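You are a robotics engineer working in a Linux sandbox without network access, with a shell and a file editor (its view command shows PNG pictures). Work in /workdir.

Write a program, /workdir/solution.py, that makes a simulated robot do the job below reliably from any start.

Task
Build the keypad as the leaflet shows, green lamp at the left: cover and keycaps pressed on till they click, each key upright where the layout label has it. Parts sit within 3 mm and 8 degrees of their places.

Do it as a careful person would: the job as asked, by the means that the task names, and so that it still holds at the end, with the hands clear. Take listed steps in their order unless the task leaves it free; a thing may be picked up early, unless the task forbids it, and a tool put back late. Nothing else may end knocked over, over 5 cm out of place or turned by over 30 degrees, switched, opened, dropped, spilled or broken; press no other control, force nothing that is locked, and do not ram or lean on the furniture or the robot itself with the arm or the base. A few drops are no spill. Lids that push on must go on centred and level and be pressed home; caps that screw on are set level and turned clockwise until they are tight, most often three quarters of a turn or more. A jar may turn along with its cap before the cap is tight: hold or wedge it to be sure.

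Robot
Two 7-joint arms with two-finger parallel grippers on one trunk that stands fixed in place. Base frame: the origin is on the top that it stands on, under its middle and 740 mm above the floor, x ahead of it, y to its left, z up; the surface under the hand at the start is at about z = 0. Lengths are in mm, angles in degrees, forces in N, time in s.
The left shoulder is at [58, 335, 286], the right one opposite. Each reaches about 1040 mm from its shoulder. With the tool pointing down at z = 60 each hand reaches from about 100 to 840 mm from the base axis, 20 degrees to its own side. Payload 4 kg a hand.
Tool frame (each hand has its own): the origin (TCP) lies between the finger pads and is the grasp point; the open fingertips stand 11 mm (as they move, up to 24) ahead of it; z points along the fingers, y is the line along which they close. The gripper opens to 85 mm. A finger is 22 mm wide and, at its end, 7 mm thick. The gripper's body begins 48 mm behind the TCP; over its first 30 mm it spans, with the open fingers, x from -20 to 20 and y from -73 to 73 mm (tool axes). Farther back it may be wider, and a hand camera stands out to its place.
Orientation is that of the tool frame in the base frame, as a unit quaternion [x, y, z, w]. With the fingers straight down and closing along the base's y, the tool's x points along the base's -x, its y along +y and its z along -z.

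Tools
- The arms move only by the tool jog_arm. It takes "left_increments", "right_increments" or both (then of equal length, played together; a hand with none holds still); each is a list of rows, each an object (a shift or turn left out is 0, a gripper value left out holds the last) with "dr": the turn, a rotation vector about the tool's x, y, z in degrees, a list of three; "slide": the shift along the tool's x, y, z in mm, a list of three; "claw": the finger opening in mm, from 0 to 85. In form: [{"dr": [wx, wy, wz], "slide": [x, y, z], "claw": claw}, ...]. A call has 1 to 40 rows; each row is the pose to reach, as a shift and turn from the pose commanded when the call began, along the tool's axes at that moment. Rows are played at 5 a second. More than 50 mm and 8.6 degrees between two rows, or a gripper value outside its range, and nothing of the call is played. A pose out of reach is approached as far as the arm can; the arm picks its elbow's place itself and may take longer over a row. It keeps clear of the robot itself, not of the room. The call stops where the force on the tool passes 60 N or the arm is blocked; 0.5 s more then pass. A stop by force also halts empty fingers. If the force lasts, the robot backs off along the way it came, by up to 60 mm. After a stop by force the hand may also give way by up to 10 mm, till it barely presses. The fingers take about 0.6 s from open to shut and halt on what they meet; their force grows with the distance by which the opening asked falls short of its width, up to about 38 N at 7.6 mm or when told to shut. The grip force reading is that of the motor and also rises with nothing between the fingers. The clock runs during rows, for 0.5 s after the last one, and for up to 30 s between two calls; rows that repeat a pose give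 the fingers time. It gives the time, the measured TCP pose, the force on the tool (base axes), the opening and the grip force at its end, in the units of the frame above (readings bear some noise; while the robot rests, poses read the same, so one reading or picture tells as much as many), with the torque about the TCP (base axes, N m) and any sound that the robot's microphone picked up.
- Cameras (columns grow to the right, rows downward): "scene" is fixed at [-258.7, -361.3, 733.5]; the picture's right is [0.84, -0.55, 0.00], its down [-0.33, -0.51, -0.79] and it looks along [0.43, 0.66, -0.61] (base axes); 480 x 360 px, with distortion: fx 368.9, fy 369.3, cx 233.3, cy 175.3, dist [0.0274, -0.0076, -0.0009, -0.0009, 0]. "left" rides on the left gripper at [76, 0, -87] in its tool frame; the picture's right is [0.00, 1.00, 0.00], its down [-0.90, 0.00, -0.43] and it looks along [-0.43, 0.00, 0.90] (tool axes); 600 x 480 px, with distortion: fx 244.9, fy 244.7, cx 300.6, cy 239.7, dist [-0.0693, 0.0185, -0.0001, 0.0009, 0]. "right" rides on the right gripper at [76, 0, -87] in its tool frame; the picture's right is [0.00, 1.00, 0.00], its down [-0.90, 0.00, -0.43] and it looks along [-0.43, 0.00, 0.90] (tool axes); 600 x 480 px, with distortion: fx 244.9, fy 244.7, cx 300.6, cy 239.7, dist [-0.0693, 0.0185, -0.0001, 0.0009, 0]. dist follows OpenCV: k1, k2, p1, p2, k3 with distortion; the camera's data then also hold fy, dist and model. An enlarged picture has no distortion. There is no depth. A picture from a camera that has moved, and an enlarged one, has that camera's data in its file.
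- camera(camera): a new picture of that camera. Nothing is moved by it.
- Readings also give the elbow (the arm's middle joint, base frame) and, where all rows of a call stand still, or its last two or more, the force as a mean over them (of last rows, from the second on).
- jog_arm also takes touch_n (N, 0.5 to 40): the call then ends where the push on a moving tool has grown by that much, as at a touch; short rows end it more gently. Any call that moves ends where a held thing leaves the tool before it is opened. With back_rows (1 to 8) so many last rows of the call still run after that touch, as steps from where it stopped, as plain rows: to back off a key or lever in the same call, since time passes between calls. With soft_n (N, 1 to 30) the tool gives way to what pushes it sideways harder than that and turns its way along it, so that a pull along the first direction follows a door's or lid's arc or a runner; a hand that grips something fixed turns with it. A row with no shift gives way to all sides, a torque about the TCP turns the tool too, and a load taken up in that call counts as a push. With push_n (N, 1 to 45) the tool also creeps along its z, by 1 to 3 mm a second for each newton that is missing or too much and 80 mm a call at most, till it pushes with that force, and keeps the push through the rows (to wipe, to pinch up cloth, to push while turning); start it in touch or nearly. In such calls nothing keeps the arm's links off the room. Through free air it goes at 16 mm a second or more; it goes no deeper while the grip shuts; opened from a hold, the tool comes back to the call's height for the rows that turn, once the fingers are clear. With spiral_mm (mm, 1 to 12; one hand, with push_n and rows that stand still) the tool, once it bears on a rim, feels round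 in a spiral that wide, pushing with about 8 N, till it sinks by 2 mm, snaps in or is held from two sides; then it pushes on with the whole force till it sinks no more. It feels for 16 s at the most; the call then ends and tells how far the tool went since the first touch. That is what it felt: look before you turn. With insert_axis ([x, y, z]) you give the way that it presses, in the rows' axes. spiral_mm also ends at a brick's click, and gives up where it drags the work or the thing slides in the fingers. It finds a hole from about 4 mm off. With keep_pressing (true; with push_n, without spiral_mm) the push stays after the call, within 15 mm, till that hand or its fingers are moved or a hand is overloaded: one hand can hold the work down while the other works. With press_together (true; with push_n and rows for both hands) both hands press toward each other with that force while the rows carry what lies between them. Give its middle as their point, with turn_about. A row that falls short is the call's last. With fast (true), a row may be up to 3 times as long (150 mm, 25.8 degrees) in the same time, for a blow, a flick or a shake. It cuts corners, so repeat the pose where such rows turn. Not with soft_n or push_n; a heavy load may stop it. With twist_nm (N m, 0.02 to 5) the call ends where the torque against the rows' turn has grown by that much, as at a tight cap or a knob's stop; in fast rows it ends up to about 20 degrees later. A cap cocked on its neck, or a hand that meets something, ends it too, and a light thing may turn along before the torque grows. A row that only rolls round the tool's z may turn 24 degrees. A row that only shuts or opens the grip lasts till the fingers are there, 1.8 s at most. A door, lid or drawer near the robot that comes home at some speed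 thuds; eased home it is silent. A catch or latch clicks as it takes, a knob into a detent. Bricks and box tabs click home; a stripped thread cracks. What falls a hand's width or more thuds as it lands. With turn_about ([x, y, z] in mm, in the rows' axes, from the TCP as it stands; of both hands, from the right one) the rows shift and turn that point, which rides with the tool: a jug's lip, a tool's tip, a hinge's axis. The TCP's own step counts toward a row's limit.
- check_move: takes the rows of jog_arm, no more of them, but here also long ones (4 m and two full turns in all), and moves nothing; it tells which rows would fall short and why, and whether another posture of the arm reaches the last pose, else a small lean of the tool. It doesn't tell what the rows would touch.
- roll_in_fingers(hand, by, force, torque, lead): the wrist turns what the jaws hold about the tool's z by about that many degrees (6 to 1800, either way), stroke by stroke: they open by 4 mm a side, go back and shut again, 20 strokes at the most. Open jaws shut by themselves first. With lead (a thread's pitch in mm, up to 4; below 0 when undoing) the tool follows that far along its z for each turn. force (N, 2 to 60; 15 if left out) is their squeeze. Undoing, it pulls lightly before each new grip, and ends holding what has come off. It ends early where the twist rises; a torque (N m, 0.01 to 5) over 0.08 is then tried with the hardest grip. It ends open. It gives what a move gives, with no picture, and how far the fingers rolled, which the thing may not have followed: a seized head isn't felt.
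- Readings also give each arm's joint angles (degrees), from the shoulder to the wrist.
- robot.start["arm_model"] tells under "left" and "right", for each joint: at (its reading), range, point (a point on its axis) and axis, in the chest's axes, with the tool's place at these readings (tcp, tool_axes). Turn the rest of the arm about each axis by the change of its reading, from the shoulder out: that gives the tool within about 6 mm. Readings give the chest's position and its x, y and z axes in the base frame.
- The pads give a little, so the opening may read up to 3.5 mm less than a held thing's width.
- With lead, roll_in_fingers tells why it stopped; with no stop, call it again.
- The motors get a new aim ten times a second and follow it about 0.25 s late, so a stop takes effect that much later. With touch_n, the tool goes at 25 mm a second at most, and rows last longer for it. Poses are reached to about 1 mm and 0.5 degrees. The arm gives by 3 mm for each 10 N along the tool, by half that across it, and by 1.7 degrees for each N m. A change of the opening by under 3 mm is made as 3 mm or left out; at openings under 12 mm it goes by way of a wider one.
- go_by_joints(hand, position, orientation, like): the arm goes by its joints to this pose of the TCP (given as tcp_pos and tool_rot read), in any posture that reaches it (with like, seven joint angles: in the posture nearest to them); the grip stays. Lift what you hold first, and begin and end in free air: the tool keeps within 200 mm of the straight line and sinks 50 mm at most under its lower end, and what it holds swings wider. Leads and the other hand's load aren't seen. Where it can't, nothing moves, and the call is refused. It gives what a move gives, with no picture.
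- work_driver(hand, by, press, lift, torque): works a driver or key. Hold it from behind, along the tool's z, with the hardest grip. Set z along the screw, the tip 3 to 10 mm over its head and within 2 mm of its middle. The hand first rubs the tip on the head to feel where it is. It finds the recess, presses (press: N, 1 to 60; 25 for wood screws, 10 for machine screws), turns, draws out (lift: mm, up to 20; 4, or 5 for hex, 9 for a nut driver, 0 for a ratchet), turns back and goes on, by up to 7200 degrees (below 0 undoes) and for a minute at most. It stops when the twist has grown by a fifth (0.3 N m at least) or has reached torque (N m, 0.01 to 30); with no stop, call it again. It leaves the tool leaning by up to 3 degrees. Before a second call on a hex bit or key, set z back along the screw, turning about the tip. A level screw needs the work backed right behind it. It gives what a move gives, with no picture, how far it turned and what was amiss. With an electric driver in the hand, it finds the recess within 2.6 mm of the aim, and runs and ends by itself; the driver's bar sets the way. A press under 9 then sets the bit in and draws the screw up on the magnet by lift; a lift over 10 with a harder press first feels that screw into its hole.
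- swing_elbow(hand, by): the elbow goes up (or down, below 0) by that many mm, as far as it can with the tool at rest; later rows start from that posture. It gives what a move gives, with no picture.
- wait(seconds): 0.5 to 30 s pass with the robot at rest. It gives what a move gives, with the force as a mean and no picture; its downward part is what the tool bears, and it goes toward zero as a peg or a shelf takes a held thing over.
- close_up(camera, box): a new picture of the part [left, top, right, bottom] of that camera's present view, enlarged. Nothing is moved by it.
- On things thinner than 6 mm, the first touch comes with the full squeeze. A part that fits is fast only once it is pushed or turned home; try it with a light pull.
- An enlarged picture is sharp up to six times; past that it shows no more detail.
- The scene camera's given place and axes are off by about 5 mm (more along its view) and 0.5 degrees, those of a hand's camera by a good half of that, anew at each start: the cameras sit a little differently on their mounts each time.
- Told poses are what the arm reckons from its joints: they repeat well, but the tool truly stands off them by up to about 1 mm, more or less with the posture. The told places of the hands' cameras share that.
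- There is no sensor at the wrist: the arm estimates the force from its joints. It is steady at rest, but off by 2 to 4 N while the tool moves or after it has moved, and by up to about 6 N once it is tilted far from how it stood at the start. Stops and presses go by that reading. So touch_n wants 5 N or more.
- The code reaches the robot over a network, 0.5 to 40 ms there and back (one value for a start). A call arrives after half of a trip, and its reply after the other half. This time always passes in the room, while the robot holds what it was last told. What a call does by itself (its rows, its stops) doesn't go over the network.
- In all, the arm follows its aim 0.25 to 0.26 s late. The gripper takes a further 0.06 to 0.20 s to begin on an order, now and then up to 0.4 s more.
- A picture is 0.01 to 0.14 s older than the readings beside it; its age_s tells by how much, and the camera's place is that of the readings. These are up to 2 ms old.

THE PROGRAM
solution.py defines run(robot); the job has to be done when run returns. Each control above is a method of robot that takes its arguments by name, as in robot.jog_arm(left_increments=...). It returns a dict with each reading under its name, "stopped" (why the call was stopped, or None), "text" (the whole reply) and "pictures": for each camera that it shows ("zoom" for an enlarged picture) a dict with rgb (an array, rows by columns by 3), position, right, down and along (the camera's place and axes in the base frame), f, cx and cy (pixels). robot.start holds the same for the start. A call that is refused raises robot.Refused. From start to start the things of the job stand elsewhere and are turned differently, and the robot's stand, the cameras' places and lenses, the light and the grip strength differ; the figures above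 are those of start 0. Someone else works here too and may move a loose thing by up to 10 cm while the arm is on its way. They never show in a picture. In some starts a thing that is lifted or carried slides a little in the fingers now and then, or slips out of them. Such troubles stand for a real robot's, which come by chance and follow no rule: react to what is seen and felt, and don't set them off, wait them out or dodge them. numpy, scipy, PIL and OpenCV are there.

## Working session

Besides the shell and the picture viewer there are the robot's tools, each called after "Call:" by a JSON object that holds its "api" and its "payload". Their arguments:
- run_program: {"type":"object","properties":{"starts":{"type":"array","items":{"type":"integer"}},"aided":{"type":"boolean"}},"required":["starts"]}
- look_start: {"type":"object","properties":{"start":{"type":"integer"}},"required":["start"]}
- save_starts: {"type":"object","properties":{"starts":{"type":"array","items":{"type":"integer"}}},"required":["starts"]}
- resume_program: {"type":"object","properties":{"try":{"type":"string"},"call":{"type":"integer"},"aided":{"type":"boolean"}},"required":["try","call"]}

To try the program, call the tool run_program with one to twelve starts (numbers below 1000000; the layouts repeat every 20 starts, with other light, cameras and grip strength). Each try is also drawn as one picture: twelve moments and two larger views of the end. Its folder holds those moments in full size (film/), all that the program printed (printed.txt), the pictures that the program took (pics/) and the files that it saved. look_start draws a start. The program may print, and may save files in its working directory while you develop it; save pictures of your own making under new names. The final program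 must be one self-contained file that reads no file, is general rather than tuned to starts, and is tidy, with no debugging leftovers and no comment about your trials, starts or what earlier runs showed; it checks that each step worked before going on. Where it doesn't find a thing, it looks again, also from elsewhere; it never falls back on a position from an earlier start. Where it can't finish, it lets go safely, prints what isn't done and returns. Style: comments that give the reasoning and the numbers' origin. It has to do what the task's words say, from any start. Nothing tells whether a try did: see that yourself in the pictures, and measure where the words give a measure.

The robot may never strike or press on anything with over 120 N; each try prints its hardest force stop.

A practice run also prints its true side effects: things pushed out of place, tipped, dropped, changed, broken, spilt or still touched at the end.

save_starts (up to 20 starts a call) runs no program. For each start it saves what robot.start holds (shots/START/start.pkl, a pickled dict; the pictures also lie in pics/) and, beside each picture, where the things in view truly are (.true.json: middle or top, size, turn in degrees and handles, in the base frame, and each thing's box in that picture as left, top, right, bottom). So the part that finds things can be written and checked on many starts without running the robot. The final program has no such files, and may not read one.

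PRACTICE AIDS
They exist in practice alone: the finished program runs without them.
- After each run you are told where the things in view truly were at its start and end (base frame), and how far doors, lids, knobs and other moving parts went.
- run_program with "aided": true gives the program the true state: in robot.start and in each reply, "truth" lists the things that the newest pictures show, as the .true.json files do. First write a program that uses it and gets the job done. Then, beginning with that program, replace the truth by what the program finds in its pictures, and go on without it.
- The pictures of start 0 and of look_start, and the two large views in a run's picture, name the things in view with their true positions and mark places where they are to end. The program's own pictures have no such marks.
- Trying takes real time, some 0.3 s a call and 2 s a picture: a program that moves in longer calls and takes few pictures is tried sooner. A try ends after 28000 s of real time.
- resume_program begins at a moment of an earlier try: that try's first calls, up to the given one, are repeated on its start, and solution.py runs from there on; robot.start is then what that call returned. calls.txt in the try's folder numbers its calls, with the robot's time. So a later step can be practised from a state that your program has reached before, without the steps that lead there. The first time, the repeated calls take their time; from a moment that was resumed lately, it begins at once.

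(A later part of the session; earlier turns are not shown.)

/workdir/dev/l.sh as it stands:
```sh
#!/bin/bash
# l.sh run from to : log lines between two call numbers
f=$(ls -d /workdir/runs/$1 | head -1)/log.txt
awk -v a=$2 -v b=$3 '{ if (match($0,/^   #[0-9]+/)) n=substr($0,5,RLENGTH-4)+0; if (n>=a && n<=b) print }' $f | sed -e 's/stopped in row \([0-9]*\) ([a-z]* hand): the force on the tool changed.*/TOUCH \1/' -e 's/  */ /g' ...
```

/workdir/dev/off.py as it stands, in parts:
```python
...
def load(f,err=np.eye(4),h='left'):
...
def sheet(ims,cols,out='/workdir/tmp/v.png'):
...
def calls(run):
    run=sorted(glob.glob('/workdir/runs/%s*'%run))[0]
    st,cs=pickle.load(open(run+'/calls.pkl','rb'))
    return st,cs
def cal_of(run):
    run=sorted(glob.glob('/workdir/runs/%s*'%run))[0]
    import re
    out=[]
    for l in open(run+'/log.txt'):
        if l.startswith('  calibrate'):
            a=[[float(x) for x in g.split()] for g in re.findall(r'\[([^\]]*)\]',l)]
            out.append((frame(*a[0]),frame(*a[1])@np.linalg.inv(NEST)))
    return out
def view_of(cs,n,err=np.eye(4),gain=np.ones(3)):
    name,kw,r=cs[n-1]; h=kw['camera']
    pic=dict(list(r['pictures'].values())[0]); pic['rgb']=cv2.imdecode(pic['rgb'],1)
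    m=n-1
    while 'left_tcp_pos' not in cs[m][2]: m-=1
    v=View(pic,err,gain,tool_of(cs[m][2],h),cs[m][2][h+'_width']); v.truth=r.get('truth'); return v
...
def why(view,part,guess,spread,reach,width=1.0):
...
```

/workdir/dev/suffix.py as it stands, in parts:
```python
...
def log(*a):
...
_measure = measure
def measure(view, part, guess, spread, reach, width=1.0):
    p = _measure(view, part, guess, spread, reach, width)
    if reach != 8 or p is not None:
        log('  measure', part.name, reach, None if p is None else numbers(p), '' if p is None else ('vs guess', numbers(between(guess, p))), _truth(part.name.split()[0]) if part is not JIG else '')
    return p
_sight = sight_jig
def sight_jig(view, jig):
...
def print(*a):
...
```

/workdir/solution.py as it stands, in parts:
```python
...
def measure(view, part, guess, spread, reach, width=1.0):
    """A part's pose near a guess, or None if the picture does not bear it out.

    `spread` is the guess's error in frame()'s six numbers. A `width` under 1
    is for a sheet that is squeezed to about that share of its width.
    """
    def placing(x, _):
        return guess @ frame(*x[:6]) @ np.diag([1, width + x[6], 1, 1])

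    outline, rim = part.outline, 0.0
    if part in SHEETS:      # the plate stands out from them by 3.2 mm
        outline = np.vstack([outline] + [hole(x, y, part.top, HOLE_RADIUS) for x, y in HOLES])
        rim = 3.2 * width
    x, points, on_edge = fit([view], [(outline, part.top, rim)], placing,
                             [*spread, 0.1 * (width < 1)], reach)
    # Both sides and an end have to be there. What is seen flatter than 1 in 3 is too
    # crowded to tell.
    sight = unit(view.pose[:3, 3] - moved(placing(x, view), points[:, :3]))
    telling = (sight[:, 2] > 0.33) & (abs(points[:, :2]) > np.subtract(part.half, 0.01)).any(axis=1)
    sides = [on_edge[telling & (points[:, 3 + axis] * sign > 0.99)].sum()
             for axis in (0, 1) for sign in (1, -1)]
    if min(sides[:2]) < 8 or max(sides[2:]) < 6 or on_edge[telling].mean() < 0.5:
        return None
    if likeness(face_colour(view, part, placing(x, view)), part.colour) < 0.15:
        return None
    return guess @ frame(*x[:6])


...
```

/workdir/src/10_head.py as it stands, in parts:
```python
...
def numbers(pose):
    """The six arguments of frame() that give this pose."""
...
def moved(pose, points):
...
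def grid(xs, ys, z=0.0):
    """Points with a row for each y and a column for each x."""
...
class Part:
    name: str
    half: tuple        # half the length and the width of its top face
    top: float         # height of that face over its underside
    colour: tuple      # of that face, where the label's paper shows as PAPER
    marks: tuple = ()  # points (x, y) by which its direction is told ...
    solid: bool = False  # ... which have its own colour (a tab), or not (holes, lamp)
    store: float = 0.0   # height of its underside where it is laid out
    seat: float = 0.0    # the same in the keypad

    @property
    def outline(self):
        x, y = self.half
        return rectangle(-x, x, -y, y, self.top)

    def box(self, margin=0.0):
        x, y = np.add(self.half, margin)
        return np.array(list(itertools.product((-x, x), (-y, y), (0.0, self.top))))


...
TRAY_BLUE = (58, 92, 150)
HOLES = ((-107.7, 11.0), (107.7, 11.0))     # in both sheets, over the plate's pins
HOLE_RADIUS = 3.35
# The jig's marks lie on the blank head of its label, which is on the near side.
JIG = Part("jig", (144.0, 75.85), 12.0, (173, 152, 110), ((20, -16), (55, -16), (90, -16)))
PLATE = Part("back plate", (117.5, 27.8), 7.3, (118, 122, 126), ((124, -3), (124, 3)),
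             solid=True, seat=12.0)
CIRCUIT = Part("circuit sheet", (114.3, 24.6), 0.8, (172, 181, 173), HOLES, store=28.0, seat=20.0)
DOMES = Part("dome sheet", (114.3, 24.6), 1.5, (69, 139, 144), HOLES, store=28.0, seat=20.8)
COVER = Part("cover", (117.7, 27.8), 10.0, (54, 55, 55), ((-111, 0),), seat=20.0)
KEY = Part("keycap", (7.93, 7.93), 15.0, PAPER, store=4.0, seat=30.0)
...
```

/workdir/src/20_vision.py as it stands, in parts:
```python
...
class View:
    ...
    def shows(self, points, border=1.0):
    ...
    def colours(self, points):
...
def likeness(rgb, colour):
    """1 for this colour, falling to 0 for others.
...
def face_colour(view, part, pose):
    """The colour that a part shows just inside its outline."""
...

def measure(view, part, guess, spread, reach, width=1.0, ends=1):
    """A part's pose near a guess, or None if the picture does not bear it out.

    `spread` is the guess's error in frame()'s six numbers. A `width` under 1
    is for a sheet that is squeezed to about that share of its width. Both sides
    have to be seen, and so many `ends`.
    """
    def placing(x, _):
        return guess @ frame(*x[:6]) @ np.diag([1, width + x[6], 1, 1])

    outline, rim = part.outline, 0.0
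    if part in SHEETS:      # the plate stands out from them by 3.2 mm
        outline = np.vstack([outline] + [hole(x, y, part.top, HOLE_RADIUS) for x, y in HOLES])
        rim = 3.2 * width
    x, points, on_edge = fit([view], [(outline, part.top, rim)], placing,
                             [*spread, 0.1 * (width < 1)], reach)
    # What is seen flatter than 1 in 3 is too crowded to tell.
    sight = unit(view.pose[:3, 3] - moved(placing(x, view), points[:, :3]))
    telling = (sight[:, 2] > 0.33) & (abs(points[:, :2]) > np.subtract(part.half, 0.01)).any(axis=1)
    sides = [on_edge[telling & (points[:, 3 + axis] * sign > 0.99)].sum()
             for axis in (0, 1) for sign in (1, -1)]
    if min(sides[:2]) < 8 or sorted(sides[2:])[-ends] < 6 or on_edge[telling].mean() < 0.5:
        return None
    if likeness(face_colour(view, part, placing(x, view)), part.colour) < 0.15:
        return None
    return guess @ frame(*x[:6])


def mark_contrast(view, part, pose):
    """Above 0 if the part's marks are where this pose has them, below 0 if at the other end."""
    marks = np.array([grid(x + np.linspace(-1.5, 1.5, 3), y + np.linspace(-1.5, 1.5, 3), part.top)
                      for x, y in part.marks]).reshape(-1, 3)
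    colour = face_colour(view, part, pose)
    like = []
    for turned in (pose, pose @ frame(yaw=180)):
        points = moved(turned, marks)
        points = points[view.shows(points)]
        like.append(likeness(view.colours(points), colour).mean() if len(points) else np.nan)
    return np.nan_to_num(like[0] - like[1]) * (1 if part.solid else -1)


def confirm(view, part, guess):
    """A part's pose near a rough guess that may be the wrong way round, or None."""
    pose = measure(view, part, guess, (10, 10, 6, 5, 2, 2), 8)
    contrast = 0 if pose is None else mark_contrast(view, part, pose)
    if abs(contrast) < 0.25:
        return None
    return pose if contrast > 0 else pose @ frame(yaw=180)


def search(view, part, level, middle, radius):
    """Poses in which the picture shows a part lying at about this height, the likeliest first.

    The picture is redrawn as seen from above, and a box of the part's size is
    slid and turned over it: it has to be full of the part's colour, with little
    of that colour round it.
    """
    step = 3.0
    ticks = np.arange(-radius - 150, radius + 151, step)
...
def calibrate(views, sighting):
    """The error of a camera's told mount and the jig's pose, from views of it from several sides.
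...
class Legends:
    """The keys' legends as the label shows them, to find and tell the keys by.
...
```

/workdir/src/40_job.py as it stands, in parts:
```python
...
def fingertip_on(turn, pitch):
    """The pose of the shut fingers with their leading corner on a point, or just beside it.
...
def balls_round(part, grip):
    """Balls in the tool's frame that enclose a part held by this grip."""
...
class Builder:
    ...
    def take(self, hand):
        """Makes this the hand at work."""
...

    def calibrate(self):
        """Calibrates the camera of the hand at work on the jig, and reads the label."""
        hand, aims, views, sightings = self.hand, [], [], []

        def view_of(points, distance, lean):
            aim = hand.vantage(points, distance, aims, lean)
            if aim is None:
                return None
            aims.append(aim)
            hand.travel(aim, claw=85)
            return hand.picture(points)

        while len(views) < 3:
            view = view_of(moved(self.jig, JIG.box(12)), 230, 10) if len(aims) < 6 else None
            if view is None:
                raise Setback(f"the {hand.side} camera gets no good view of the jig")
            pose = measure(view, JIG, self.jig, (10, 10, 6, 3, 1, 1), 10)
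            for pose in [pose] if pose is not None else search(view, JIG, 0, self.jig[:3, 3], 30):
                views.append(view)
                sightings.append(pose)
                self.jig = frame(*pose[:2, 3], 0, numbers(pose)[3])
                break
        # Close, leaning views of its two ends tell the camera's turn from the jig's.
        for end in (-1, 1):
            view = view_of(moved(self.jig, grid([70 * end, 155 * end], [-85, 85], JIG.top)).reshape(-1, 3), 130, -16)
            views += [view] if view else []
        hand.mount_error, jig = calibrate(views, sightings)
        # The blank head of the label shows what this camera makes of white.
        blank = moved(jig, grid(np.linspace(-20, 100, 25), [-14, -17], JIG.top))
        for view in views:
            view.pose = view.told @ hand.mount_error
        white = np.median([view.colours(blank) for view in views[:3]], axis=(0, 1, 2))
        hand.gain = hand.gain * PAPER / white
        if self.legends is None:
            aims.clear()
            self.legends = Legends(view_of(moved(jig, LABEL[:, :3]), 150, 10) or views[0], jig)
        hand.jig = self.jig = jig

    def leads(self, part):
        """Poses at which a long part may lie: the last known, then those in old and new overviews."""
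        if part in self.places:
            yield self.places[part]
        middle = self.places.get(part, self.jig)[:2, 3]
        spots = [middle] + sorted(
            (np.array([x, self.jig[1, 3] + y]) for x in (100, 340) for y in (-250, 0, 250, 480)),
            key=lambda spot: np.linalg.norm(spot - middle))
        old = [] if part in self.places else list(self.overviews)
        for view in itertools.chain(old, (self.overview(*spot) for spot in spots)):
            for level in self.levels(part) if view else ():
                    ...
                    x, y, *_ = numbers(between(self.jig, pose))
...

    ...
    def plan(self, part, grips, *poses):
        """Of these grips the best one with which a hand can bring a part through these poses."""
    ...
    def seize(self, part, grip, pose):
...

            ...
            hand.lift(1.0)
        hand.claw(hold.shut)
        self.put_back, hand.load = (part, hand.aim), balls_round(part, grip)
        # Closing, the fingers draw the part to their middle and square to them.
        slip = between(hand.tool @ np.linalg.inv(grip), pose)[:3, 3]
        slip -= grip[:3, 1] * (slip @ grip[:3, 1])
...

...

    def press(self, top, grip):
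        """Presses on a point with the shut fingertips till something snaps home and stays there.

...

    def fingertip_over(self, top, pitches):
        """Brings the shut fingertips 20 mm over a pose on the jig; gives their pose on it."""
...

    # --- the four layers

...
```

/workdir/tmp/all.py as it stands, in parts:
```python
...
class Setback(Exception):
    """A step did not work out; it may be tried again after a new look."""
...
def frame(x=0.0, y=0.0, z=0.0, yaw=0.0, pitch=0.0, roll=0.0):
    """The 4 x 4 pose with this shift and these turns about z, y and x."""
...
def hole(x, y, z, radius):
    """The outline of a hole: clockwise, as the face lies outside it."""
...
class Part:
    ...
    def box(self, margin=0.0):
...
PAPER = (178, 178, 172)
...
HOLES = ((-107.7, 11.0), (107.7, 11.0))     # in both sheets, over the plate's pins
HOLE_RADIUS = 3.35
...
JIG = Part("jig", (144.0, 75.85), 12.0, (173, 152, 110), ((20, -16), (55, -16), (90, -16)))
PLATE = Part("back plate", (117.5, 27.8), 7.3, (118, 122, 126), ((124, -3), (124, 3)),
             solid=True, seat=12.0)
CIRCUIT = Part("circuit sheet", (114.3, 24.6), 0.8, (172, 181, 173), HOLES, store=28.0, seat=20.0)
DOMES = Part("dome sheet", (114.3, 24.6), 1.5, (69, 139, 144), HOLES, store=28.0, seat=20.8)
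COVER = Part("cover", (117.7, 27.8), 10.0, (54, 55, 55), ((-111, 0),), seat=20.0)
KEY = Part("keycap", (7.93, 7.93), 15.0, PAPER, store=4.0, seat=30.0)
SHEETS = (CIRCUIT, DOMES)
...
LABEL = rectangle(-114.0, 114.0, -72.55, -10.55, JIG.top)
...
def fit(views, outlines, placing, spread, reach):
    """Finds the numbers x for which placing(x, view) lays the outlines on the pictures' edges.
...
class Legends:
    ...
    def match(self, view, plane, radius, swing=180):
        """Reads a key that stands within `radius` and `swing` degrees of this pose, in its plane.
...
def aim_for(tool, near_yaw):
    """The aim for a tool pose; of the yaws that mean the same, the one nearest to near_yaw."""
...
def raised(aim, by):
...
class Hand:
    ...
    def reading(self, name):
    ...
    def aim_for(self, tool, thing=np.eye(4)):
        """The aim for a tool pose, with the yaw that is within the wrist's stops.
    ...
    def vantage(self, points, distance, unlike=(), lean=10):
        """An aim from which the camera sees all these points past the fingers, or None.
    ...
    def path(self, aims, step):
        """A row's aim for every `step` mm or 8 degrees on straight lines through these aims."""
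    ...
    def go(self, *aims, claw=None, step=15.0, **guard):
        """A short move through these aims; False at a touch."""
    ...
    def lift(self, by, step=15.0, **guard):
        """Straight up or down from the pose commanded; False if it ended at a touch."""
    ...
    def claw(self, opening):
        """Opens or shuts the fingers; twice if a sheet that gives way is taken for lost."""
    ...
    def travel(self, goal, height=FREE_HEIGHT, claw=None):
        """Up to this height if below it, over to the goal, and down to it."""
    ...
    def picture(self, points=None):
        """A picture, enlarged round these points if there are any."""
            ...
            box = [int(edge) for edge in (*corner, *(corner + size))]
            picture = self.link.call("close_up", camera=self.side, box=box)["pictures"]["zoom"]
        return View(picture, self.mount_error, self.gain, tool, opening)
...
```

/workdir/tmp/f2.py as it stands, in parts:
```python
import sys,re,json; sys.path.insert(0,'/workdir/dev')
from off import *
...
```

```bash
cd /workdir && cat > tmp/f3.py <<'EOF'
import sys,re; sys.path.insert(0,'/workdir/dev')
from off import *
import S
def nums(s): return np.array([float(x) for x in s.split()])
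parts={p.name:p for p in (PLATE,CIRCUIT,DOMES,COVER)}
res={}
for d in sorted(sum((glob.glob('/workdir/runs/%s*'%a) for a in sys.argv[1:]),[])):
    L=open(d+'/log.txt').read().split('\n'); cs=pickle.load(open(d+'/calls.pkl','rb'))[1]
    err={}; n=None; cnt=0
    for i,l in enumerate(L):
        if l.startswith('   #'): n=int(l.split()[0][1:]); iscu='close_up' in l
        if l.startswith('  calibrate'): err[cs[n-1][1].get('camera','left')]=frame(*nums(re.findall(r'\[([^\]]*)\]',l)[0]))
        m=re.match(r'  measure (back plate|circuit sheet|dome sheet|cover) 8 \[([^\]]*)\]',l)
        if m and iscu and cs[n-1][1]['camera'] in err:
            v=view_of(cs,n,err[cs[n-1][1]['camera']]); part=parts[m.group(1)]; p=frame(*nums(m.group(2)))
            k=n-1
            while 'left_tcp_pos' not in cs[k][2]: k-=1
            if cs[k][2][cs[n-1][1]['camera']+'_width']<80: continue
            cnt+=1
            if cnt>14: break
            outline,rim=part.outline,0.
            if part in SHEETS:
                outline=np.vstack([outline]+[hole(x,y,part.top,HOLE_RADIUS) for x,y in HOLES]); rim=3.2
            x,points,on=fit([v],[(outline,part.top,rim)],lambda x,_: p@frame(*x),(10,10,6,5,2,2),8)
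            tel=(abs(points[:, :2]) > np.subtract(part.half, 0.01)).any(axis=1)
            sides=[int(on[tel&(points[:,3+a]*s>.99)].sum()) for a in (0,1) for s in (1,-1)]
            res.setdefault(part.name,[]).append((min(sides[2:]),min(sides[:2]),d[-11:],n))
for k,v in res.items(): print(k,len(v),sorted(v)[:9])
EOF
time python3 tmp/f3.py 028 037 038
```

```text
back plate 106 [(0, 0, '/028_start1', 15), (0, 0, '/028_start2', 15), (0, 0, '/028_start2', 37), (0, 0, '/028_start2', 41), (0, 0, '/028_start3', 15), (0, 0, '/028_start3', 15), (0, 0, '/028_start4', 15), (0, 0, '/028_start5', 15), (0, 0, '/028_start6', 15)]
circuit sheet 71 [(0, 0, '/028_start1', 42), (0, 0, '/028_start2', 43), (0, 0, '/028_start3', 33), (0, 0, '/028_start5', 33), (0, 0, '/028_start6', 43), (0, 0, '/028_start7', 58), (0, 0, '/028_start8', 35), (0, 0, '/028_start9', 51), (0, 0, '028_start10', 33)]
dome sheet 86 [(0, 0, '/028_start1', 62), (0, 0, '/028_start2', 61), (0, 0, '/028_start3', 51), (0, 0, '/028_start4', 60), (0, 0, '/028_start5', 51), (0, 0, '/028_start6', 63), (0, 0, '/028_start7', 76), (0, 0, '/028_start8', 53), (0, 0, '/028_start9', 69)]
cover 51 [(0, 0, '/028_start1', 81), (0, 0, '/028_start2', 82), (0, 0, '/028_start4', 81), (0, 0, '/028_start6', 84), (0, 0, '028_start11', 74), (0, 0, '037_start14', 96), (0, 0, '038_start17', 121), (0, 21, '038_start29', 104), (0, 40, '028_start12', 86)]
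real	0m10.470s
user	0m9.449s
sys	0m0.605s
```

```bash
cd /workdir && sed -i 's/if cs\[k\]\[2\]\[cs\[n-1\]\[1\]\[.camera.\]+._width.\]<80: continue/if cs[k][2][cs[n-1][1]["camera"]+"_width"]<80 or v.shows(moved(p,part.outline[:,:3])).mean()<0.9: continue/' tmp/f3.py && sed -i 's/sorted(v)\[:9\]/sorted(v)[:16]/' tmp/f3.py && python3 tmp/f3.py 028 037 038; dev/l.sh 028_start2 12 17 200
```

```text
back plate 78 [(0, 35, '/028_start2', 41), (0, 39, '/028_start9', 43), (1, 38, '038_start16', 41), (2, 37, '038_start16', 34), (2, 37, '038_start16', 75), (2, 38, '/028_start9', 49), (2, 38, '038_start16', 48), (2, 38, '038_start16', 55), (2, 38, '038_start16', 60), (2, 38, '038_start16', 97), (2, 38, '038_start22', 85), (2, 39, '038_start16', 67), (3, 36, '/028_start2', 41), (3, 38, '037_start14', 53), (3, 38, '038_start16', 89), (4, 34, '038_start28', 53)]
circuit sheet 48 [(8, 38, '037_start14', 75), (9, 40, '/028_start1', 62), (9, 40, '/028_start2', 61), (9, 40, '/028_start3', 51), (9, 40, '/028_start4', 60), (9, 40, '/028_start6', 63), (9, 40, '028_start10', 55), (9, 40, '028_start11', 55), (9, 40, '028_start12', 60), (9, 40, '038_start13', 99), (9, 40, '038_start15', 84), (9, 40, '038_start17', 71), (9, 40, '038_start18', 193), (9, 40, '038_start18', 203), (9, 40, '038_start22', 134), (9, 40, '038_start27', 100)]
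dome sheet 70 [(1, 32, '038_start17', 92), (6, 26, '038_start31', 136), (6, 34, '/028_start4', 81), (6, 34, '028_start12', 86), (7, 34, '028_start10', 87), (7, 34, '028_start11', 74), (7, 34, '038_start31', 156), (8, 32, '038_start15', 165), (8, 35, '/028_start3', 72), (10, 30, '037_start14', 96), (10, 31, '038_start17', 104), (10, 32, '038_start31', 146), (10, 33, '038_start22', 181), (10, 34, '/028_start2', 82), (11, 25, '038_start17', 97), (11, 32, '/028_start1', 81)]
cover 51 [(0, 40, '028_start12', 86), (3, 40, '028_start12', 86), (10, 35, '028_start12', 90), (11, 39, '/028_start2', 84), (12, 29, '028_start12', 109), (12, 30, '037_start14', 119), (12, 33, '/028_start4', 99), (13, 28, '038_start17', 163), (13, 38, '/028_start4', 83), (13, 38, '037_start14', 128), (13, 38, '038_start13', 128), (13, 39, '038_start15', 167), (14, 22, '028_start11', 90), (14, 22, '038_start28', 122), (14, 28, '/028_start8', 92), (14, 28, '028_start10', 105)]
 #12 t=24.8 l 15 [ 297. 192.2 261.4 -269.92 -3.16] F [1.0, 0.8, 0.2] w 85.2 0.0 j [25, 0, -8, 116, 3, 66, 56] 
 #13 close_up [135, 14, 464, 277]
 measure jig 8 [290.32 184.41 2.19 90.01 -0.01 0.17] ('vs guess', array([ 0.85, -1.67, 2.19, 0.01, -0.01, 0.17])) 
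 calibrate [-2.48 2.32 2.84 -0.16 -0.02 0.03] [324.71 188.02 -0.02 -89.88 0. 0. ]
 #14 t=28.0 l 13 [ 311. 202.8 92.9 -345. 10.07] F [0.9, 0.1, 0.5] w 85.2 0.2 j [12, 24, -10, 127, -3, 38, 146] 
 #15 close_up [129, 20, 480, 301]
== laying the back plate
 measure back plate 8 [223.54 561.04 1.98 57.97 -0.06 -0.1 ] ('vs guess', array([-1.46, -1.28, 1.98, 0.97, -0.06, -0.1 ])) [([223.0, 568.0, 7.0], 58.0, 0, [0.0, 15.0])]
 #16 t=32.9 l 19 [ 180.2 605.1 110.9 -224.96 9.86] F [1.0, 1.2, -1.5] w 85.2 0.0 j [-53, 22, 29, 126, -28, 43, 147] 
 #17 close_up [105, 1, 494, 312]
 measure back plate 8 [218.84 563.57 0.21 58.12 -0.26 -0.19] ('vs guess', array([-0.34, 5.33, -1.76, 0.14, -0.21, -0.09])) [([223.0, 568.0, 7.0], 58.0, 0, [0.0, 15.0])]
 sight_jig [-0. 0. 0. 0.]
```

```bash
cd /workdir && python3 - <<'EOF'
def sub(f, a, b):
    s=open(f).read(); assert s.count(a)==1,(f,a,s.count(a)); open(f,'w').write(s.replace(a,b))
V='src/20_vision.py'
sub(V,'''def measure(view, part, guess, spread, reach, width=1.0, ends=1):
    """A part's pose near a guess, or None if the picture does not bear it out.

    `spread` is the guess's error in frame()'s six numbers. A `width` under 1
    is for a sheet that is squeezed to about that share of its width. Both sides
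    have to be seen, and so many `ends`.
    """''','''def measure(view, part, guess, spread, reach, width=1.0):
    """A part's pose near a guess, or None if the picture does not bear it out.

    `spread` is the guess's error in frame()'s six numbers. A `width` under 1
    is for a sheet that is squeezed to about that share of its width.
    """''')
sub(V,'''    # What is seen flatter than 1 in 3 is too crowded to tell.
''','''    # Both sides and an end have to be there. What is seen flatter than 1 in 3 is too
    # crowded to tell.
''')
sub(V,'''sorted(sides[2:])[-ends] < 6''','''max(sides[2:]) < 6''')
s=open(V).read()
a=s.index('def mark_contrast'); b=s.index('def confirm')
s=s[:a]+'''def mark_contrast(view, part, pose):
    """Up to 1 if the part's marks are where this pose has them, below 0 if at the other end."""
    patch = grid((-1.5, 0, 1.5), (-1.5, 0, 1.5), part.top).reshape(-1, 3)
    marks = np.vstack([patch + (x, y, 0) for x, y, _ in part.marks])
    weights = np.repeat([weight for _, _, weight in part.marks], len(patch))
    points = np.array([moved(pose, marks), moved(pose @ frame(yaw=180), marks)])
    here, there = likeness(view.colours(points), face_colour(view, part, pose))
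    shown = view.shows(points).all(axis=0)
    return (weights * (here - there))[shown].mean() if shown.any() else 0.0


'''+s[b:]
open(V,'w').write(s)
D='src/10_head.py'
sub(D,'''    marks: tuple = ()  # points (x, y) by which its direction is told ...
    solid: bool = False  # ... which have its own colour (a tab), or not (holes, lamp)
''','''    # What tells its direction: x, y and a weight, which is above 0 where this end
    # has the face's colour (a tab) and below 0 where it has not (a hole, the lamp).
    marks: tuple = ()
''')
sub(D,'''((20, -16), (55, -16), (90, -16)))''','''tuple((x, -16, -1) for x in (20, 55, 90)))''')
sub(D,'''((124, -3), (124, 3)),
             solid=True, seat=12.0)''','''((124, 0, 3), (124, -19, -1.5), (124, 19, -1.5)), seat=12.0)''')
sub(D,'''HOLES = ((-107.7, 11.0), (107.7, 11.0))     # in both sheets, over the plate's pins''','''HOLES = ((-107.7, 11.0, -1), (107.7, 11.0, -1))     # in both sheets, over the plate's pins''')
sub(D,'''((-111, 0),)''','''((-111, 0, -1),)''')
sub(V,'''for x, y in HOLES])''','''for x, y, _ in HOLES])''')
EOF
sed -i 's/for x,y in HOLES/for x,y,_ in HOLES/' dev/off.py tmp/f3.py
python3 - <<'EOF'
s=open('/workdir/tmp/f3.py').read()
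s=s.replace("res.setdefault(part.name,[]).append((min(sides[2:]),min(sides[:2]),d[-11:],n))","res.setdefault(part.name,[]).append((round(float(abs(mark_contrast(v,part,p))),2),min(sides[2:]),d[-11:],n))").replace('[:16]','[:26]')
open('/workdir/tmp/f3.py','w').write(s)
EOF
python3 tmp/f3.py 028 037 038
```

```text
back plate 78 [(0.03, 1, '038_start16', 41), (0.03, 4, '038_start16', 82), (0.04, 2, '038_start16', 34), (0.05, 2, '038_start16', 48), (0.06, 2, '038_start16', 55), (0.06, 2, '038_start16', 60), (0.06, 2, '038_start16', 67), (0.06, 2, '038_start16', 97), (0.06, 3, '038_start16', 89), (0.07, 2, '038_start16', 75), (0.1, 9, '/028_start9', 43), (0.17, 0, '/028_start9', 43), (0.28, 7, '038_start18', 55), (0.3, 3, '/028_start2', 41), (0.39, 9, '038_start18', 151), (0.52, 2, '/028_start9', 49), (0.54, 7, '038_start18', 151), (0.64, 5, '/028_start8', 35), (0.65, 5, '038_start18', 171), (0.67, 5, '028_start11', 37), (0.67, 5, '038_start13', 75), (0.67, 5, '038_start17', 44), (0.68, 5, '038_start31', 77), (0.69, 4, '038_start28', 53), (0.69, 5, '028_start10', 33), (0.7, 4, '/028_start9', 51)]
circuit sheet 48 [(0.77, 12, '038_start25', 71), (0.78, 12, '/028_start5', 51), (0.78, 12, '/028_start7', 76), (0.8, 11, '/028_start9', 69), (0.81, 12, '028_start12', 44), (0.82, 9, '028_start10', 55), (0.83, 9, '028_start12', 60), (0.84, 11, '038_start28', 78), (0.85, 9, '/028_start4', 60), (0.85, 9, '038_start15', 84), (0.85, 11, '/028_start8', 53), (0.85, 11, '038_start29', 81), (0.86, 8, '037_start14', 75), (0.86, 9, '/028_start1', 62), (0.86, 9, '/028_start2', 61), (0.86, 9, '038_start17', 71), (0.86, 9, '038_start22', 134), (0.86, 9, '038_start31', 101), (0.87, 9, '/028_start3', 51), (0.87, 9, '028_start11', 55), (0.88, 9, '038_start27', 100), (0.89, 9, '038_start18', 203),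 (0.9, 9, '/028_start6', 63), (0.9, 9, '038_start13', 99), (0.92, 9, '038_start18', 193), (0.97, 12, '/028_start5', 35)]
dome sheet 70 [(0.23, 1, '038_start17', 92), (0.8, 12, '/028_start1', 64), (0.85, 12, '038_start27', 102), (0.88, 12, '/028_start7', 78), (0.89, 10, '037_start14', 96), (0.89, 12, '028_start12', 62), (0.9, 12, '/028_start4', 62), (0.9, 12, '038_start25', 73), (0.91, 12, '/028_start2', 63), (0.91, 12, '/028_start3', 53), (0.91, 12, '/028_start6', 65), (0.91, 12, '028_start11', 57), (0.91, 12, '038_start13', 103), (0.91, 12, '038_start27', 121), (0.92, 12, '/028_start5', 53), (0.92, 12, '/028_start7', 93), (0.92, 12, '/028_start9', 71), (0.92, 12, '028_start10', 57), (0.92, 12, '028_start10', 68), (0.92, 12, '038_start15', 86), (0.92, 12, '038_start28', 81), (0.93, 8, '/028_start3', 72), (0.93, 12, '/028_start5', 72), (0.93, 12, '/028_start8', 55), (0.93, 12, '037_start14', 77), (0.93, 12, '038_start17', 73)]
cover 51 [(0.04, 3, '028_start12', 86), (0.05, 0, '028_start12', 86), (0.83, 12, '037_start14', 119), (0.86, 14, '/028_start2', 97), (0.87, 11, '/028_start2', 84), (0.87, 12, '/028_start4', 99), (0.88, 14, '/028_start1', 83), (0.88, 14, '028_start11', 76), (0.88, 14, '038_start25', 124), (0.89, 13, '038_start13', 128), (0.89, 14, '038_start13', 149), (0.9, 13, '/028_start4', 83), (0.9, 14, '037_start14', 98), (0.9, 14, '038_start13', 156), (0.9, 14, '038_start27', 143), (0.91, 14, '/028_start5', 89), (0.91, 14, '028_start10', 89), (0.91, 14, '038_start25', 112), (0.91, 14, '038_start27', 150), (0.92, 12, '028_start12', 109), (0.92, 14, '/028_start1', 99), (0.93, 10, '028_start12', 90), (0.93, 14, '/028_start5', 76), (0.93, 14, '/028_start7', 111), (0.93, 14, '/028_start7', 127), (0.93, 14, '028_start10', 105)]
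```

```bash
cd /workdir && cat > tmp/f4.py <<'EOF'
import sys,re; sys.path.insert(0,'/workdir/dev')
from off import *
def nums(s): return np.array([float(x) for x in s.split()])
ims=[]
for r,n in (('028_start9',43),('028_start2',41),('038_start18',55),('038_start18',151)):
    d=glob.glob('/workdir/runs/'+r)[0]; cs=pickle.load(open(d+'/calls.pkl','rb'))[1]
    L=open(d+'/log.txt').read().split('\n'); i=[k for k,l in enumerate(L) if l.startswith('   #%d '%n)][0]
    print(r,n,*[l[:230] for l in L[i+1:i+4] if 'measure' in l],sep='\n')
    v=view_of(cs,n,cal_of(r)[0][0]); p=frame(*nums(re.match(r'  measure back plate 8 \[([^\]]*)\]',L[i+1]).group(1)))
    ims.append(why(v,PLATE,p,(10,10,6,5,2,2),8))
sheet(ims,2)
EOF
python3 tmp/f4.py
```

```text
028_start9
43
  measure back plate 8 [209.46 536.38  -6.73  89.86  -0.48   0.14] ('vs guess', array([ -0.88,  -8.95, -20.73,  -0.14,  -0.48,   0.14])) [([275.0, 531.0, 19.0], -90.0, 0, [12.0, 27.0])]
  measure back plate 8 [271.27 536.37  19.54  89.93   0.02   2.8 ] ('vs guess', array([-0.9 , -1.76, -6.46, -0.07,  0.02,  2.8 ])) [([275.0, 531.0, 19.0], -90.0, 0, [12.0, 27.0])]
[ 1.25 -3.3   5.35 -1.53  0.72 -0.67  0.  ] [(40, 18), (40, 8), (14, 12), (14, 9)] [183.36 168.41 160.61] like 0.40 marks -0.26
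028_start2
41
  measure back plate 8 [324.28 185.32  11.01  90.19  -0.1   -0.04] ('vs guess', array([ 9.36,  0.98, 11.01,  0.19, -0.1 , -0.04])) [([325.0, 182.0, 19.0], -90.0, 0, [12.0, 27.0])]
  measure back plate 8 [436.95 498.93  -4.36  90.29  -3.53   2.13] ('vs guess', array([ 4.97, -0.69, -4.36,  0.29, -3.53,  2.13])) [([325.0, 182.0, 19.0], -90.0, 0, [12.0, 27.0])]
  measure back plate 8 [323.98 187.76  18.93  90.18   0.03  -0.15] ('vs guess', array([-0.2 ,  1.28, -7.07,  0.18,  0.03, -0.15])) [([325.0, 182.0, 19.0], -90.0, 0, [12.0, 27.0])]
[ 3.18  0.11  1.37 -0.17 -0.32 -1.12  0.  ] [(40, 39), (40, 35), (14, 14), (14, 0)] [112.19 116.29 119.88] like 0.99 marks -0.70
038_start18
55
  measure back plate 8 [321.51 386.48  12.64 -89.82   1.31  -0.23] ('vs guess', array([ 0.52, -2.14,  0.64,  0.13,  1.31, -0.23])) [([325.0, 385.0, 22.0], -90.0, 1, [12.0, 33.0])]
[-6.51  0.33  1.27 -0.03  0.22  1.12  0.  ] [(40, 40), (40, 40), (14, 7), (14, 11)] [110.35 111.77 111.7 ] like 0.94 marks 0.49
038_start18
151
  measure back plate 8 [321.85 386.28  12.84 -90.54   1.32  -0.56] ('vs guess', array([ 0.43, -1.67,  1.21, -0.56,  1.32, -0.56])) [([326.0, 385.0, 22.0], -91.0, 1, [12.0, 33.0])]
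  measure back plate 8 [322.29 392.74  14.33  89.47  -1.31  -0.89] ('vs guess', array([-3.98, -0.77,  2.71, -0.53, -1.31, -0.89])) [([326.0, 385.0, 22.0], -91.0, 1, [12.0, 33.0])]
[-6.19  0.35  1.37 -0.03  0.21  1.33  0.  ] [(40, 37), (40, 40), (14, 9), (14, 12)] [109.08 110.98 110.78] like 0.93 marks 0.54
```

View /workdir/tmp/v.png

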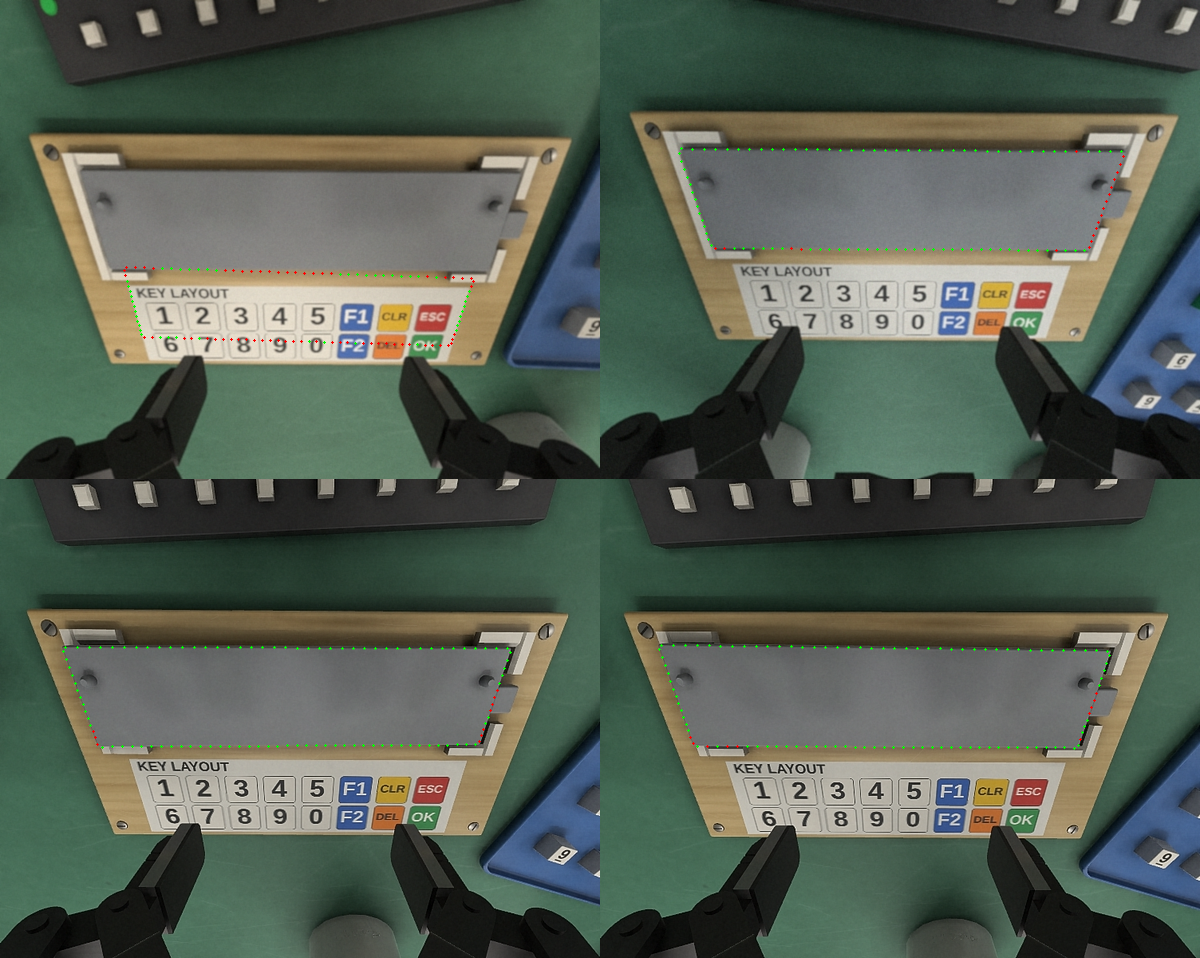

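```bash
cd /workdir && python3 - <<'EOF'
def sub(f, a, b):
    s=open(f).read(); assert s.count(a)==1,(f,a,s.count(a)); open(f,'w').write(s.replace(a,b))
def cut(f, a, b, new):
    s=open(f).read(); i=s.index(a); j=s.index(b,i); open(f,'w').write(s[:i]+new+s[j:])
V='src/20_vision.py'
cut(V,'def confirm','def search','''def confirm(view, part, pose):
    """A part's pose near a rough guess that may be the wrong way round, or None."""
    for _ in range(2):      # from far off, the first fit may stop at a neighbouring edge
        pose = measure(view, part, pose, (10, 10, 6, 5, 2, 2), 8)
        if pose is None:
            return None
    contrast = mark_contrast(view, part, pose)
    if abs(contrast) < 0.25:
        return None
    return pose if contrast > 0 else pose @ frame(yaw=180)


''')
J='src/40_job.py'
cut(J,'    def calibrate(self):','    def leads(self','''    def calibrate(self):
        """Calibrates the camera of the hand at work on the jig, and reads the label."""
        hand, aims = self.hand, []

        def view_of(points, distance, lean):
            aim = hand.vantage(points.reshape(-1, 3), distance, aims, lean)
            if aim is None:
                return None
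            aims.append(aim)
            hand.travel(aim, claw=85)
            return hand.picture(points.reshape(-1, 3))

        for _ in range(4):
            whole = view_of(moved(self.jig, JIG.box(12)), 230, 10)
            sighting = whole and next(search(whole, JIG, 0, self.jig[:3, 3], 30), None)
            if sighting is not None:
                break
        else:
            raise Setback(f"the {hand.side} camera gets no good view of the jig")
        jig = frame(*sighting[:2, 3], 0, numbers(sighting)[3])
        # Close views of its two ends, some leaning, tell the camera's turn from the jig's.
        views = [view_of(moved(jig, grid([70 * end, 155 * end], [-85, 85], JIG.top)), 130, lean)
                 for end, lean in ((-1, 10), (-1, -16), (1, -16), (1, 10))]
        views = [whole, *filter(None, views + [view_of(moved(jig, JIG.box(12)), 230, 10)])]
        hand.mount_error, jig = calibrate(views, sighting)

        # The blank head of the label shows what this camera makes of white.
        blank = moved(jig, grid(np.linspace(-20, 100, 25), [-14, -17], JIG.top))
        for view in views:
            view.pose = view.told @ hand.mount_error
        white = np.median(np.vstack([view.colours(blank)[view.shows(blank)] for view in views]), axis=0)
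        hand.gain = hand.gain * PAPER / white
        if self.legends is None:
            aims.clear()
            self.legends = Legends(view_of(moved(jig, LABEL[:, :3]), 150, 10) or whole, jig)
        hand.jig = self.jig = jig

''')

# seize
sub(J,'''        hand.claw(hold.shut)
        self.put_back, hand.load = (part, hand.aim), balls_round(part, grip)
''','''        self.put_back, hand.load = (part, hand.aim), balls_round(part, grip)
        hand.claw(hold.shut)
''')

# pressing
cut(J,'    def press(self','    # --- the four layers','''    def fingertip_over(self, top, pitches, attempt=0):
        """Brings the shut fingertips over a pose on the jig; gives the aim at which they touch it.

        They are as flat as the arm's reach allows, and turned another way at each attempt.
        """
        grips = [(abs(pitch) + 10 * ((turn + attempt) % 2) * (attempt > 0), fingertip_on(90 * turn, pitch))
                 for turn in range(4) for pitch in pitches]
        hand, grip = self.plan(KEY, grips, self.jig @ top)
        self.take(hand)
        aim = hand.aim_for(hand.jig @ top @ grip)
        hand.travel(raised(aim, 12), claw=0)
        return aim

    def press(self, aim, drag=(0, 0)):
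        """Presses down from this aim till something snaps home; True if it stays there.

        The arm gives 1 mm for 3 N, so the depth past the touch sets the force: 7 mm
        for about 20 N, then more, up to the 45 N that a push fit may need. On the
        way, at about 6 N, the fingertips first draw the thing aside by `drag`.
        """
        hand, depth = self.hand, 7
        hand.go(raised(aim, 2), step=6)
        corners = np.array([(0, 0, 2), (0, 0, -2.5), (*drag, -2.5), (*drag, -depth)]) - (0, 0, 2)
        hand.shift(np.vstack([np.linspace(*leg, 4)[1:] for leg in itertools.pairwise(corners)
                              if np.ptp(leg, axis=0).any()]))
        while not self.link.latched and hand.reading("force")[2] < 44 and depth < 20:
            hand.lift(-3, step=1.5)
            depth += 3
        hand.lift(depth + 12, step=3)
        return self.link.latched

''')
EOF
python3 --version; grep -n "pop\|snap" runs/038_start28/log.txt | head -8 | cut -c1-200;  for r in runs/028_* runs/03[78]*; do echo $r $(grep -c pop $r/log.txt) $(grep -c snap $r/log.txt); done
```

```text
Python 3.13.15
181:   #129 t=184.9 l 4 [275.4  534.5   55.2  -90.34  -9.49] F [-3.5, -4.6, 22.6] w 0.0 27.8 j [-61, 32, -15, 126, 3, 30, -45] heard: snap
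182:   #130 t=187.2 l 9 [275.6  535.1   68.6  -90.27  -9.74] F [-1.2, -1.4, -1.8] w 0.0 29.9 j [-62, 30, -16, 125, 2, 34, -44] heard: pop
185:   #133 t=191.8 l 10 [274.7  534.7   55.5  -90.22  -9.57] F [-2.3, -3.1, 22.3] w 0.0 27.9 j [-62, 31, -15, 126, 2, 30, -44] heard: snap
186:   #134 t=194.1 l 9 [274.5  534.2   68.7  -90.23 -10.06] F [-0.6, -1.6, -0.8] w 0.0 30.5 j [-62, 30, -16, 126, 2, 33, -43] heard: pop
189:   #137 t=199.0 l 12 [276.2  534.9   55.1  -89.85  -9.24] F [-3.3, -3.1, 28.7] w 0.0 27.6 j [-60, 31, -14, 126, 2, 30, -44] heard: snap
190:   #138 t=201.5 l 10 [275.8  535.1   68.8  -89.78  -9.82] F [0.0, -0.6, -0.7] w 0.0 30.2 j [-61, 29, -15, 125, 1, 34, -44] heard: pop
197:   #144 t=209.4 l 4 [276.   535.    55.4  -89.75  -9.49] F [-2.9, -3.2, 23.0] w 0.0 27.9 j [-62, 31, -15, 126, 3, 30, -44] heard: snap
198:   #145 t=211.7 l 9 [275.4  534.5   68.7  -89.74  -9.9 ] F [-1.8, -0.7, -1.1] w 0.0 29.9 j [-62, 30, -16, 126, 2, 33, -44] heard: pop
runs/028_start1 0 1
runs/028_start10 0 17
runs/028_start11 15 32
runs/028_start12 0 1
runs/028_start2 0 17
runs/028_start3 0 0
runs/028_start4 0 17
runs/028_start5 0 2
runs/028_start6 0 17
runs/028_start7 1 5
runs/028_start8 0 8
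runs/028_start9 0 8
runs/037_start14 0 17
runs/038_start13 0 17
runs/038_start15 2 19
runs/038_start16 0 0
runs/038_start17 0 0
runs/038_start18 0 0
runs/038_start19 0 0
runs/038_start22 0 0
runs/038_start25 1 18
runs/038_start27 0 8
runs/038_start28 30 30
runs/038_start29 0 17
runs/038_start31 0 10
```

```bash
cd /workdir && grep -n "left the tool" runs/0{27,28,37,38}*/log.txt | grep -v '!!' | cut -c1-260; grep -l -i -E "thud" runs/0{27,28,37,38}*/log.txt; grep -h -o -E "heard: .*" runs/0{27,28,37,38}*/log.txt | sort | uniq -c
```

```text
runs/028_start10/log.txt:92:   #62 t=111.8 l 5 [ 351.5   588.3    48.9  -269.53  -19.96] F [-1.1, 0.2, -0.5] w 25.2 5.4 j [-49, 37, -30, 128, 78, 36, 44] stopped in row 1 (left hand): the held thing left the tool; the commanded pose is now the measured one
runs/028_start3/log.txt:113:   #77 t=126.2 l 5 [322.7  331.1   56.1  -90.67 -20.52] F [-1.2, 0.2, -0.5] w 22.1 0.1 j [124, -37, 140, 137, 10, 21, -78] stopped in row 4 (left hand): the held thing left the tool; the commanded pose is now the measured one
runs/028_start3/log.txt:126:   #86 t=141.6 l 5 [ 315.4   240.8    50.1  -267.16  -10.88] F [0.2, -2.1, 5.0] w 24.7 1.3 j [163, -48, 116, 135, 68, 56, -11] stopped in row 2 (left hand): the held thing left the tool; the commanded pose is now the measured one
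runs/028_start3/log.txt:139:   #95 t=157.6 l 5 [ 306.8   237.3    54.4  -271.22  -27.97] F [1.5, 1.4, -3.0] w 24.4 0.3 j [175, -74, 98, 128, 68, 98, -29] stopped in row 5 (left hand): the held thing left the tool; the commanded pose is now the measured one
runs/028_start3/log.txt:152:   #104 t=172.8 l 5 [307.5  334.6   53.3  -90.67 -28.15] F [-1.7, -0.6, -0.2] w 24.4 0.0 j [100, -64, 106, 137, 56, 41, -123] stopped in row 5 (left hand): the held thing left the tool; the commanded pose is now the measured one
runs/038_start31/log.txt:156:   #108 t=147.5 l 2 [ 349.7   584.7    50.   -269.75  -20.11] F [0.9, -0.2, 1.4] w 24.5 7.6 j [-23, 33, 6, 129, 60, 17, 60] stopped in row 2 (left hand): the held thing left the tool; the commanded pose is now the measured one
     49 heard: pop
    274 heard: snap
      3 heard: snap | stopped in row 2 (left hand): it sank and bears again, or is held from two sides; the commanded pose is now the measured one
      1 heard: snap | stopped in row 2 (right hand): it sank and bears again, or is held from two sides; the commanded pose is now the measured one
```

```bash
cd /workdir && python3 - <<'EOF'
import glob,re,numpy as np
# in-hand slides: first in-hand measurement vs expectation
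for d in sorted(glob.glob('runs/038*')+glob.glob('runs/037*')):
    L=open(d+'/log.txt').read().split('\n'); w=None; out=[]
    for l in L:
        m=re.search(r' w ([\d.]+) ([\d.]+) j',l)
        if m: w=float(m.group(1)); g=float(m.group(2))
        if l.startswith('   #'): n=l.split()[0]
        if l.startswith('  read') and w and 14<w<19.5:
            v=[float(x) for x in re.search(r'vs guess \[([^\]]*)\]',l).group(1).split()]
            if max(abs(v[0]),abs(v[1]))>1.5 or abs(v[2])>3: out.append((n,'key',v))
        m=re.match(r"  measure (back plate|cover|circuit sheet|dome sheet) [68] .*array\(\[([^\]]*)\]",l)
        if m and w and w<58 and g>2.5:
            v=[float(x) for x in m.group(2).split(',')]
            if max(abs(v[0]),abs(v[2]))>2.5 or abs(v[4])>1.5: out.append((n,m.group(1),v))
    print(d,out)
EOF
```

```text
runs/037_start14 [('#352', 'key', [0.44, 2.14, -4.76]), ('#372', 'key', [0.36, 2.31, 0.45])]
runs/038_start13 [('#356', 'key', [1.89, -0.43, 0.73])]
runs/038_start15 [('#422', 'key', [-0.39, 0.31, -3.53])]
runs/038_start16 []
runs/038_start17 []
runs/038_start18 [('#159', 'back plate', [5.14, -1.63, 0.99, 0.46, -0.55, -0.17])]
runs/038_start19 []
runs/038_start22 []
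runs/038_start25 [('#470', 'key', [-0.76, 0.52, -5.38]), ('#495', 'key', [0.03, 1.02, -4.06])]
runs/038_start27 [('#198', 'key', [-0.53, 1.89, 1.26]), ('#352', 'key', [-0.75, 1.97, 0.13]), ('#363', 'key', [0.54, -4.02, -0.29]), ('#374', 'key', [-1.65, -5.09, -0.46])]
runs/038_start28 []
runs/038_start29 [('#92', 'dome sheet', [-0.79, 0.31, -1.65, 0.05, 2.84, -0.23]), ('#295', 'key', [0.12, 1.92, -0.32]), ('#400', 'key', [0.06, 0.11, -4.14])]
runs/038_start31 [('#40', 'back plate', [-2.15, -0.62, 2.73, 0.18, 1.03, -0.27]), ('#44', 'back plate', [2.32, 1.5, -3.8, -0.34, -0.86, 0.44]), ('#119', 'dome sheet', [-2.65, 1.0, 0.64, -0.14, -1.03, 0.15])]
```

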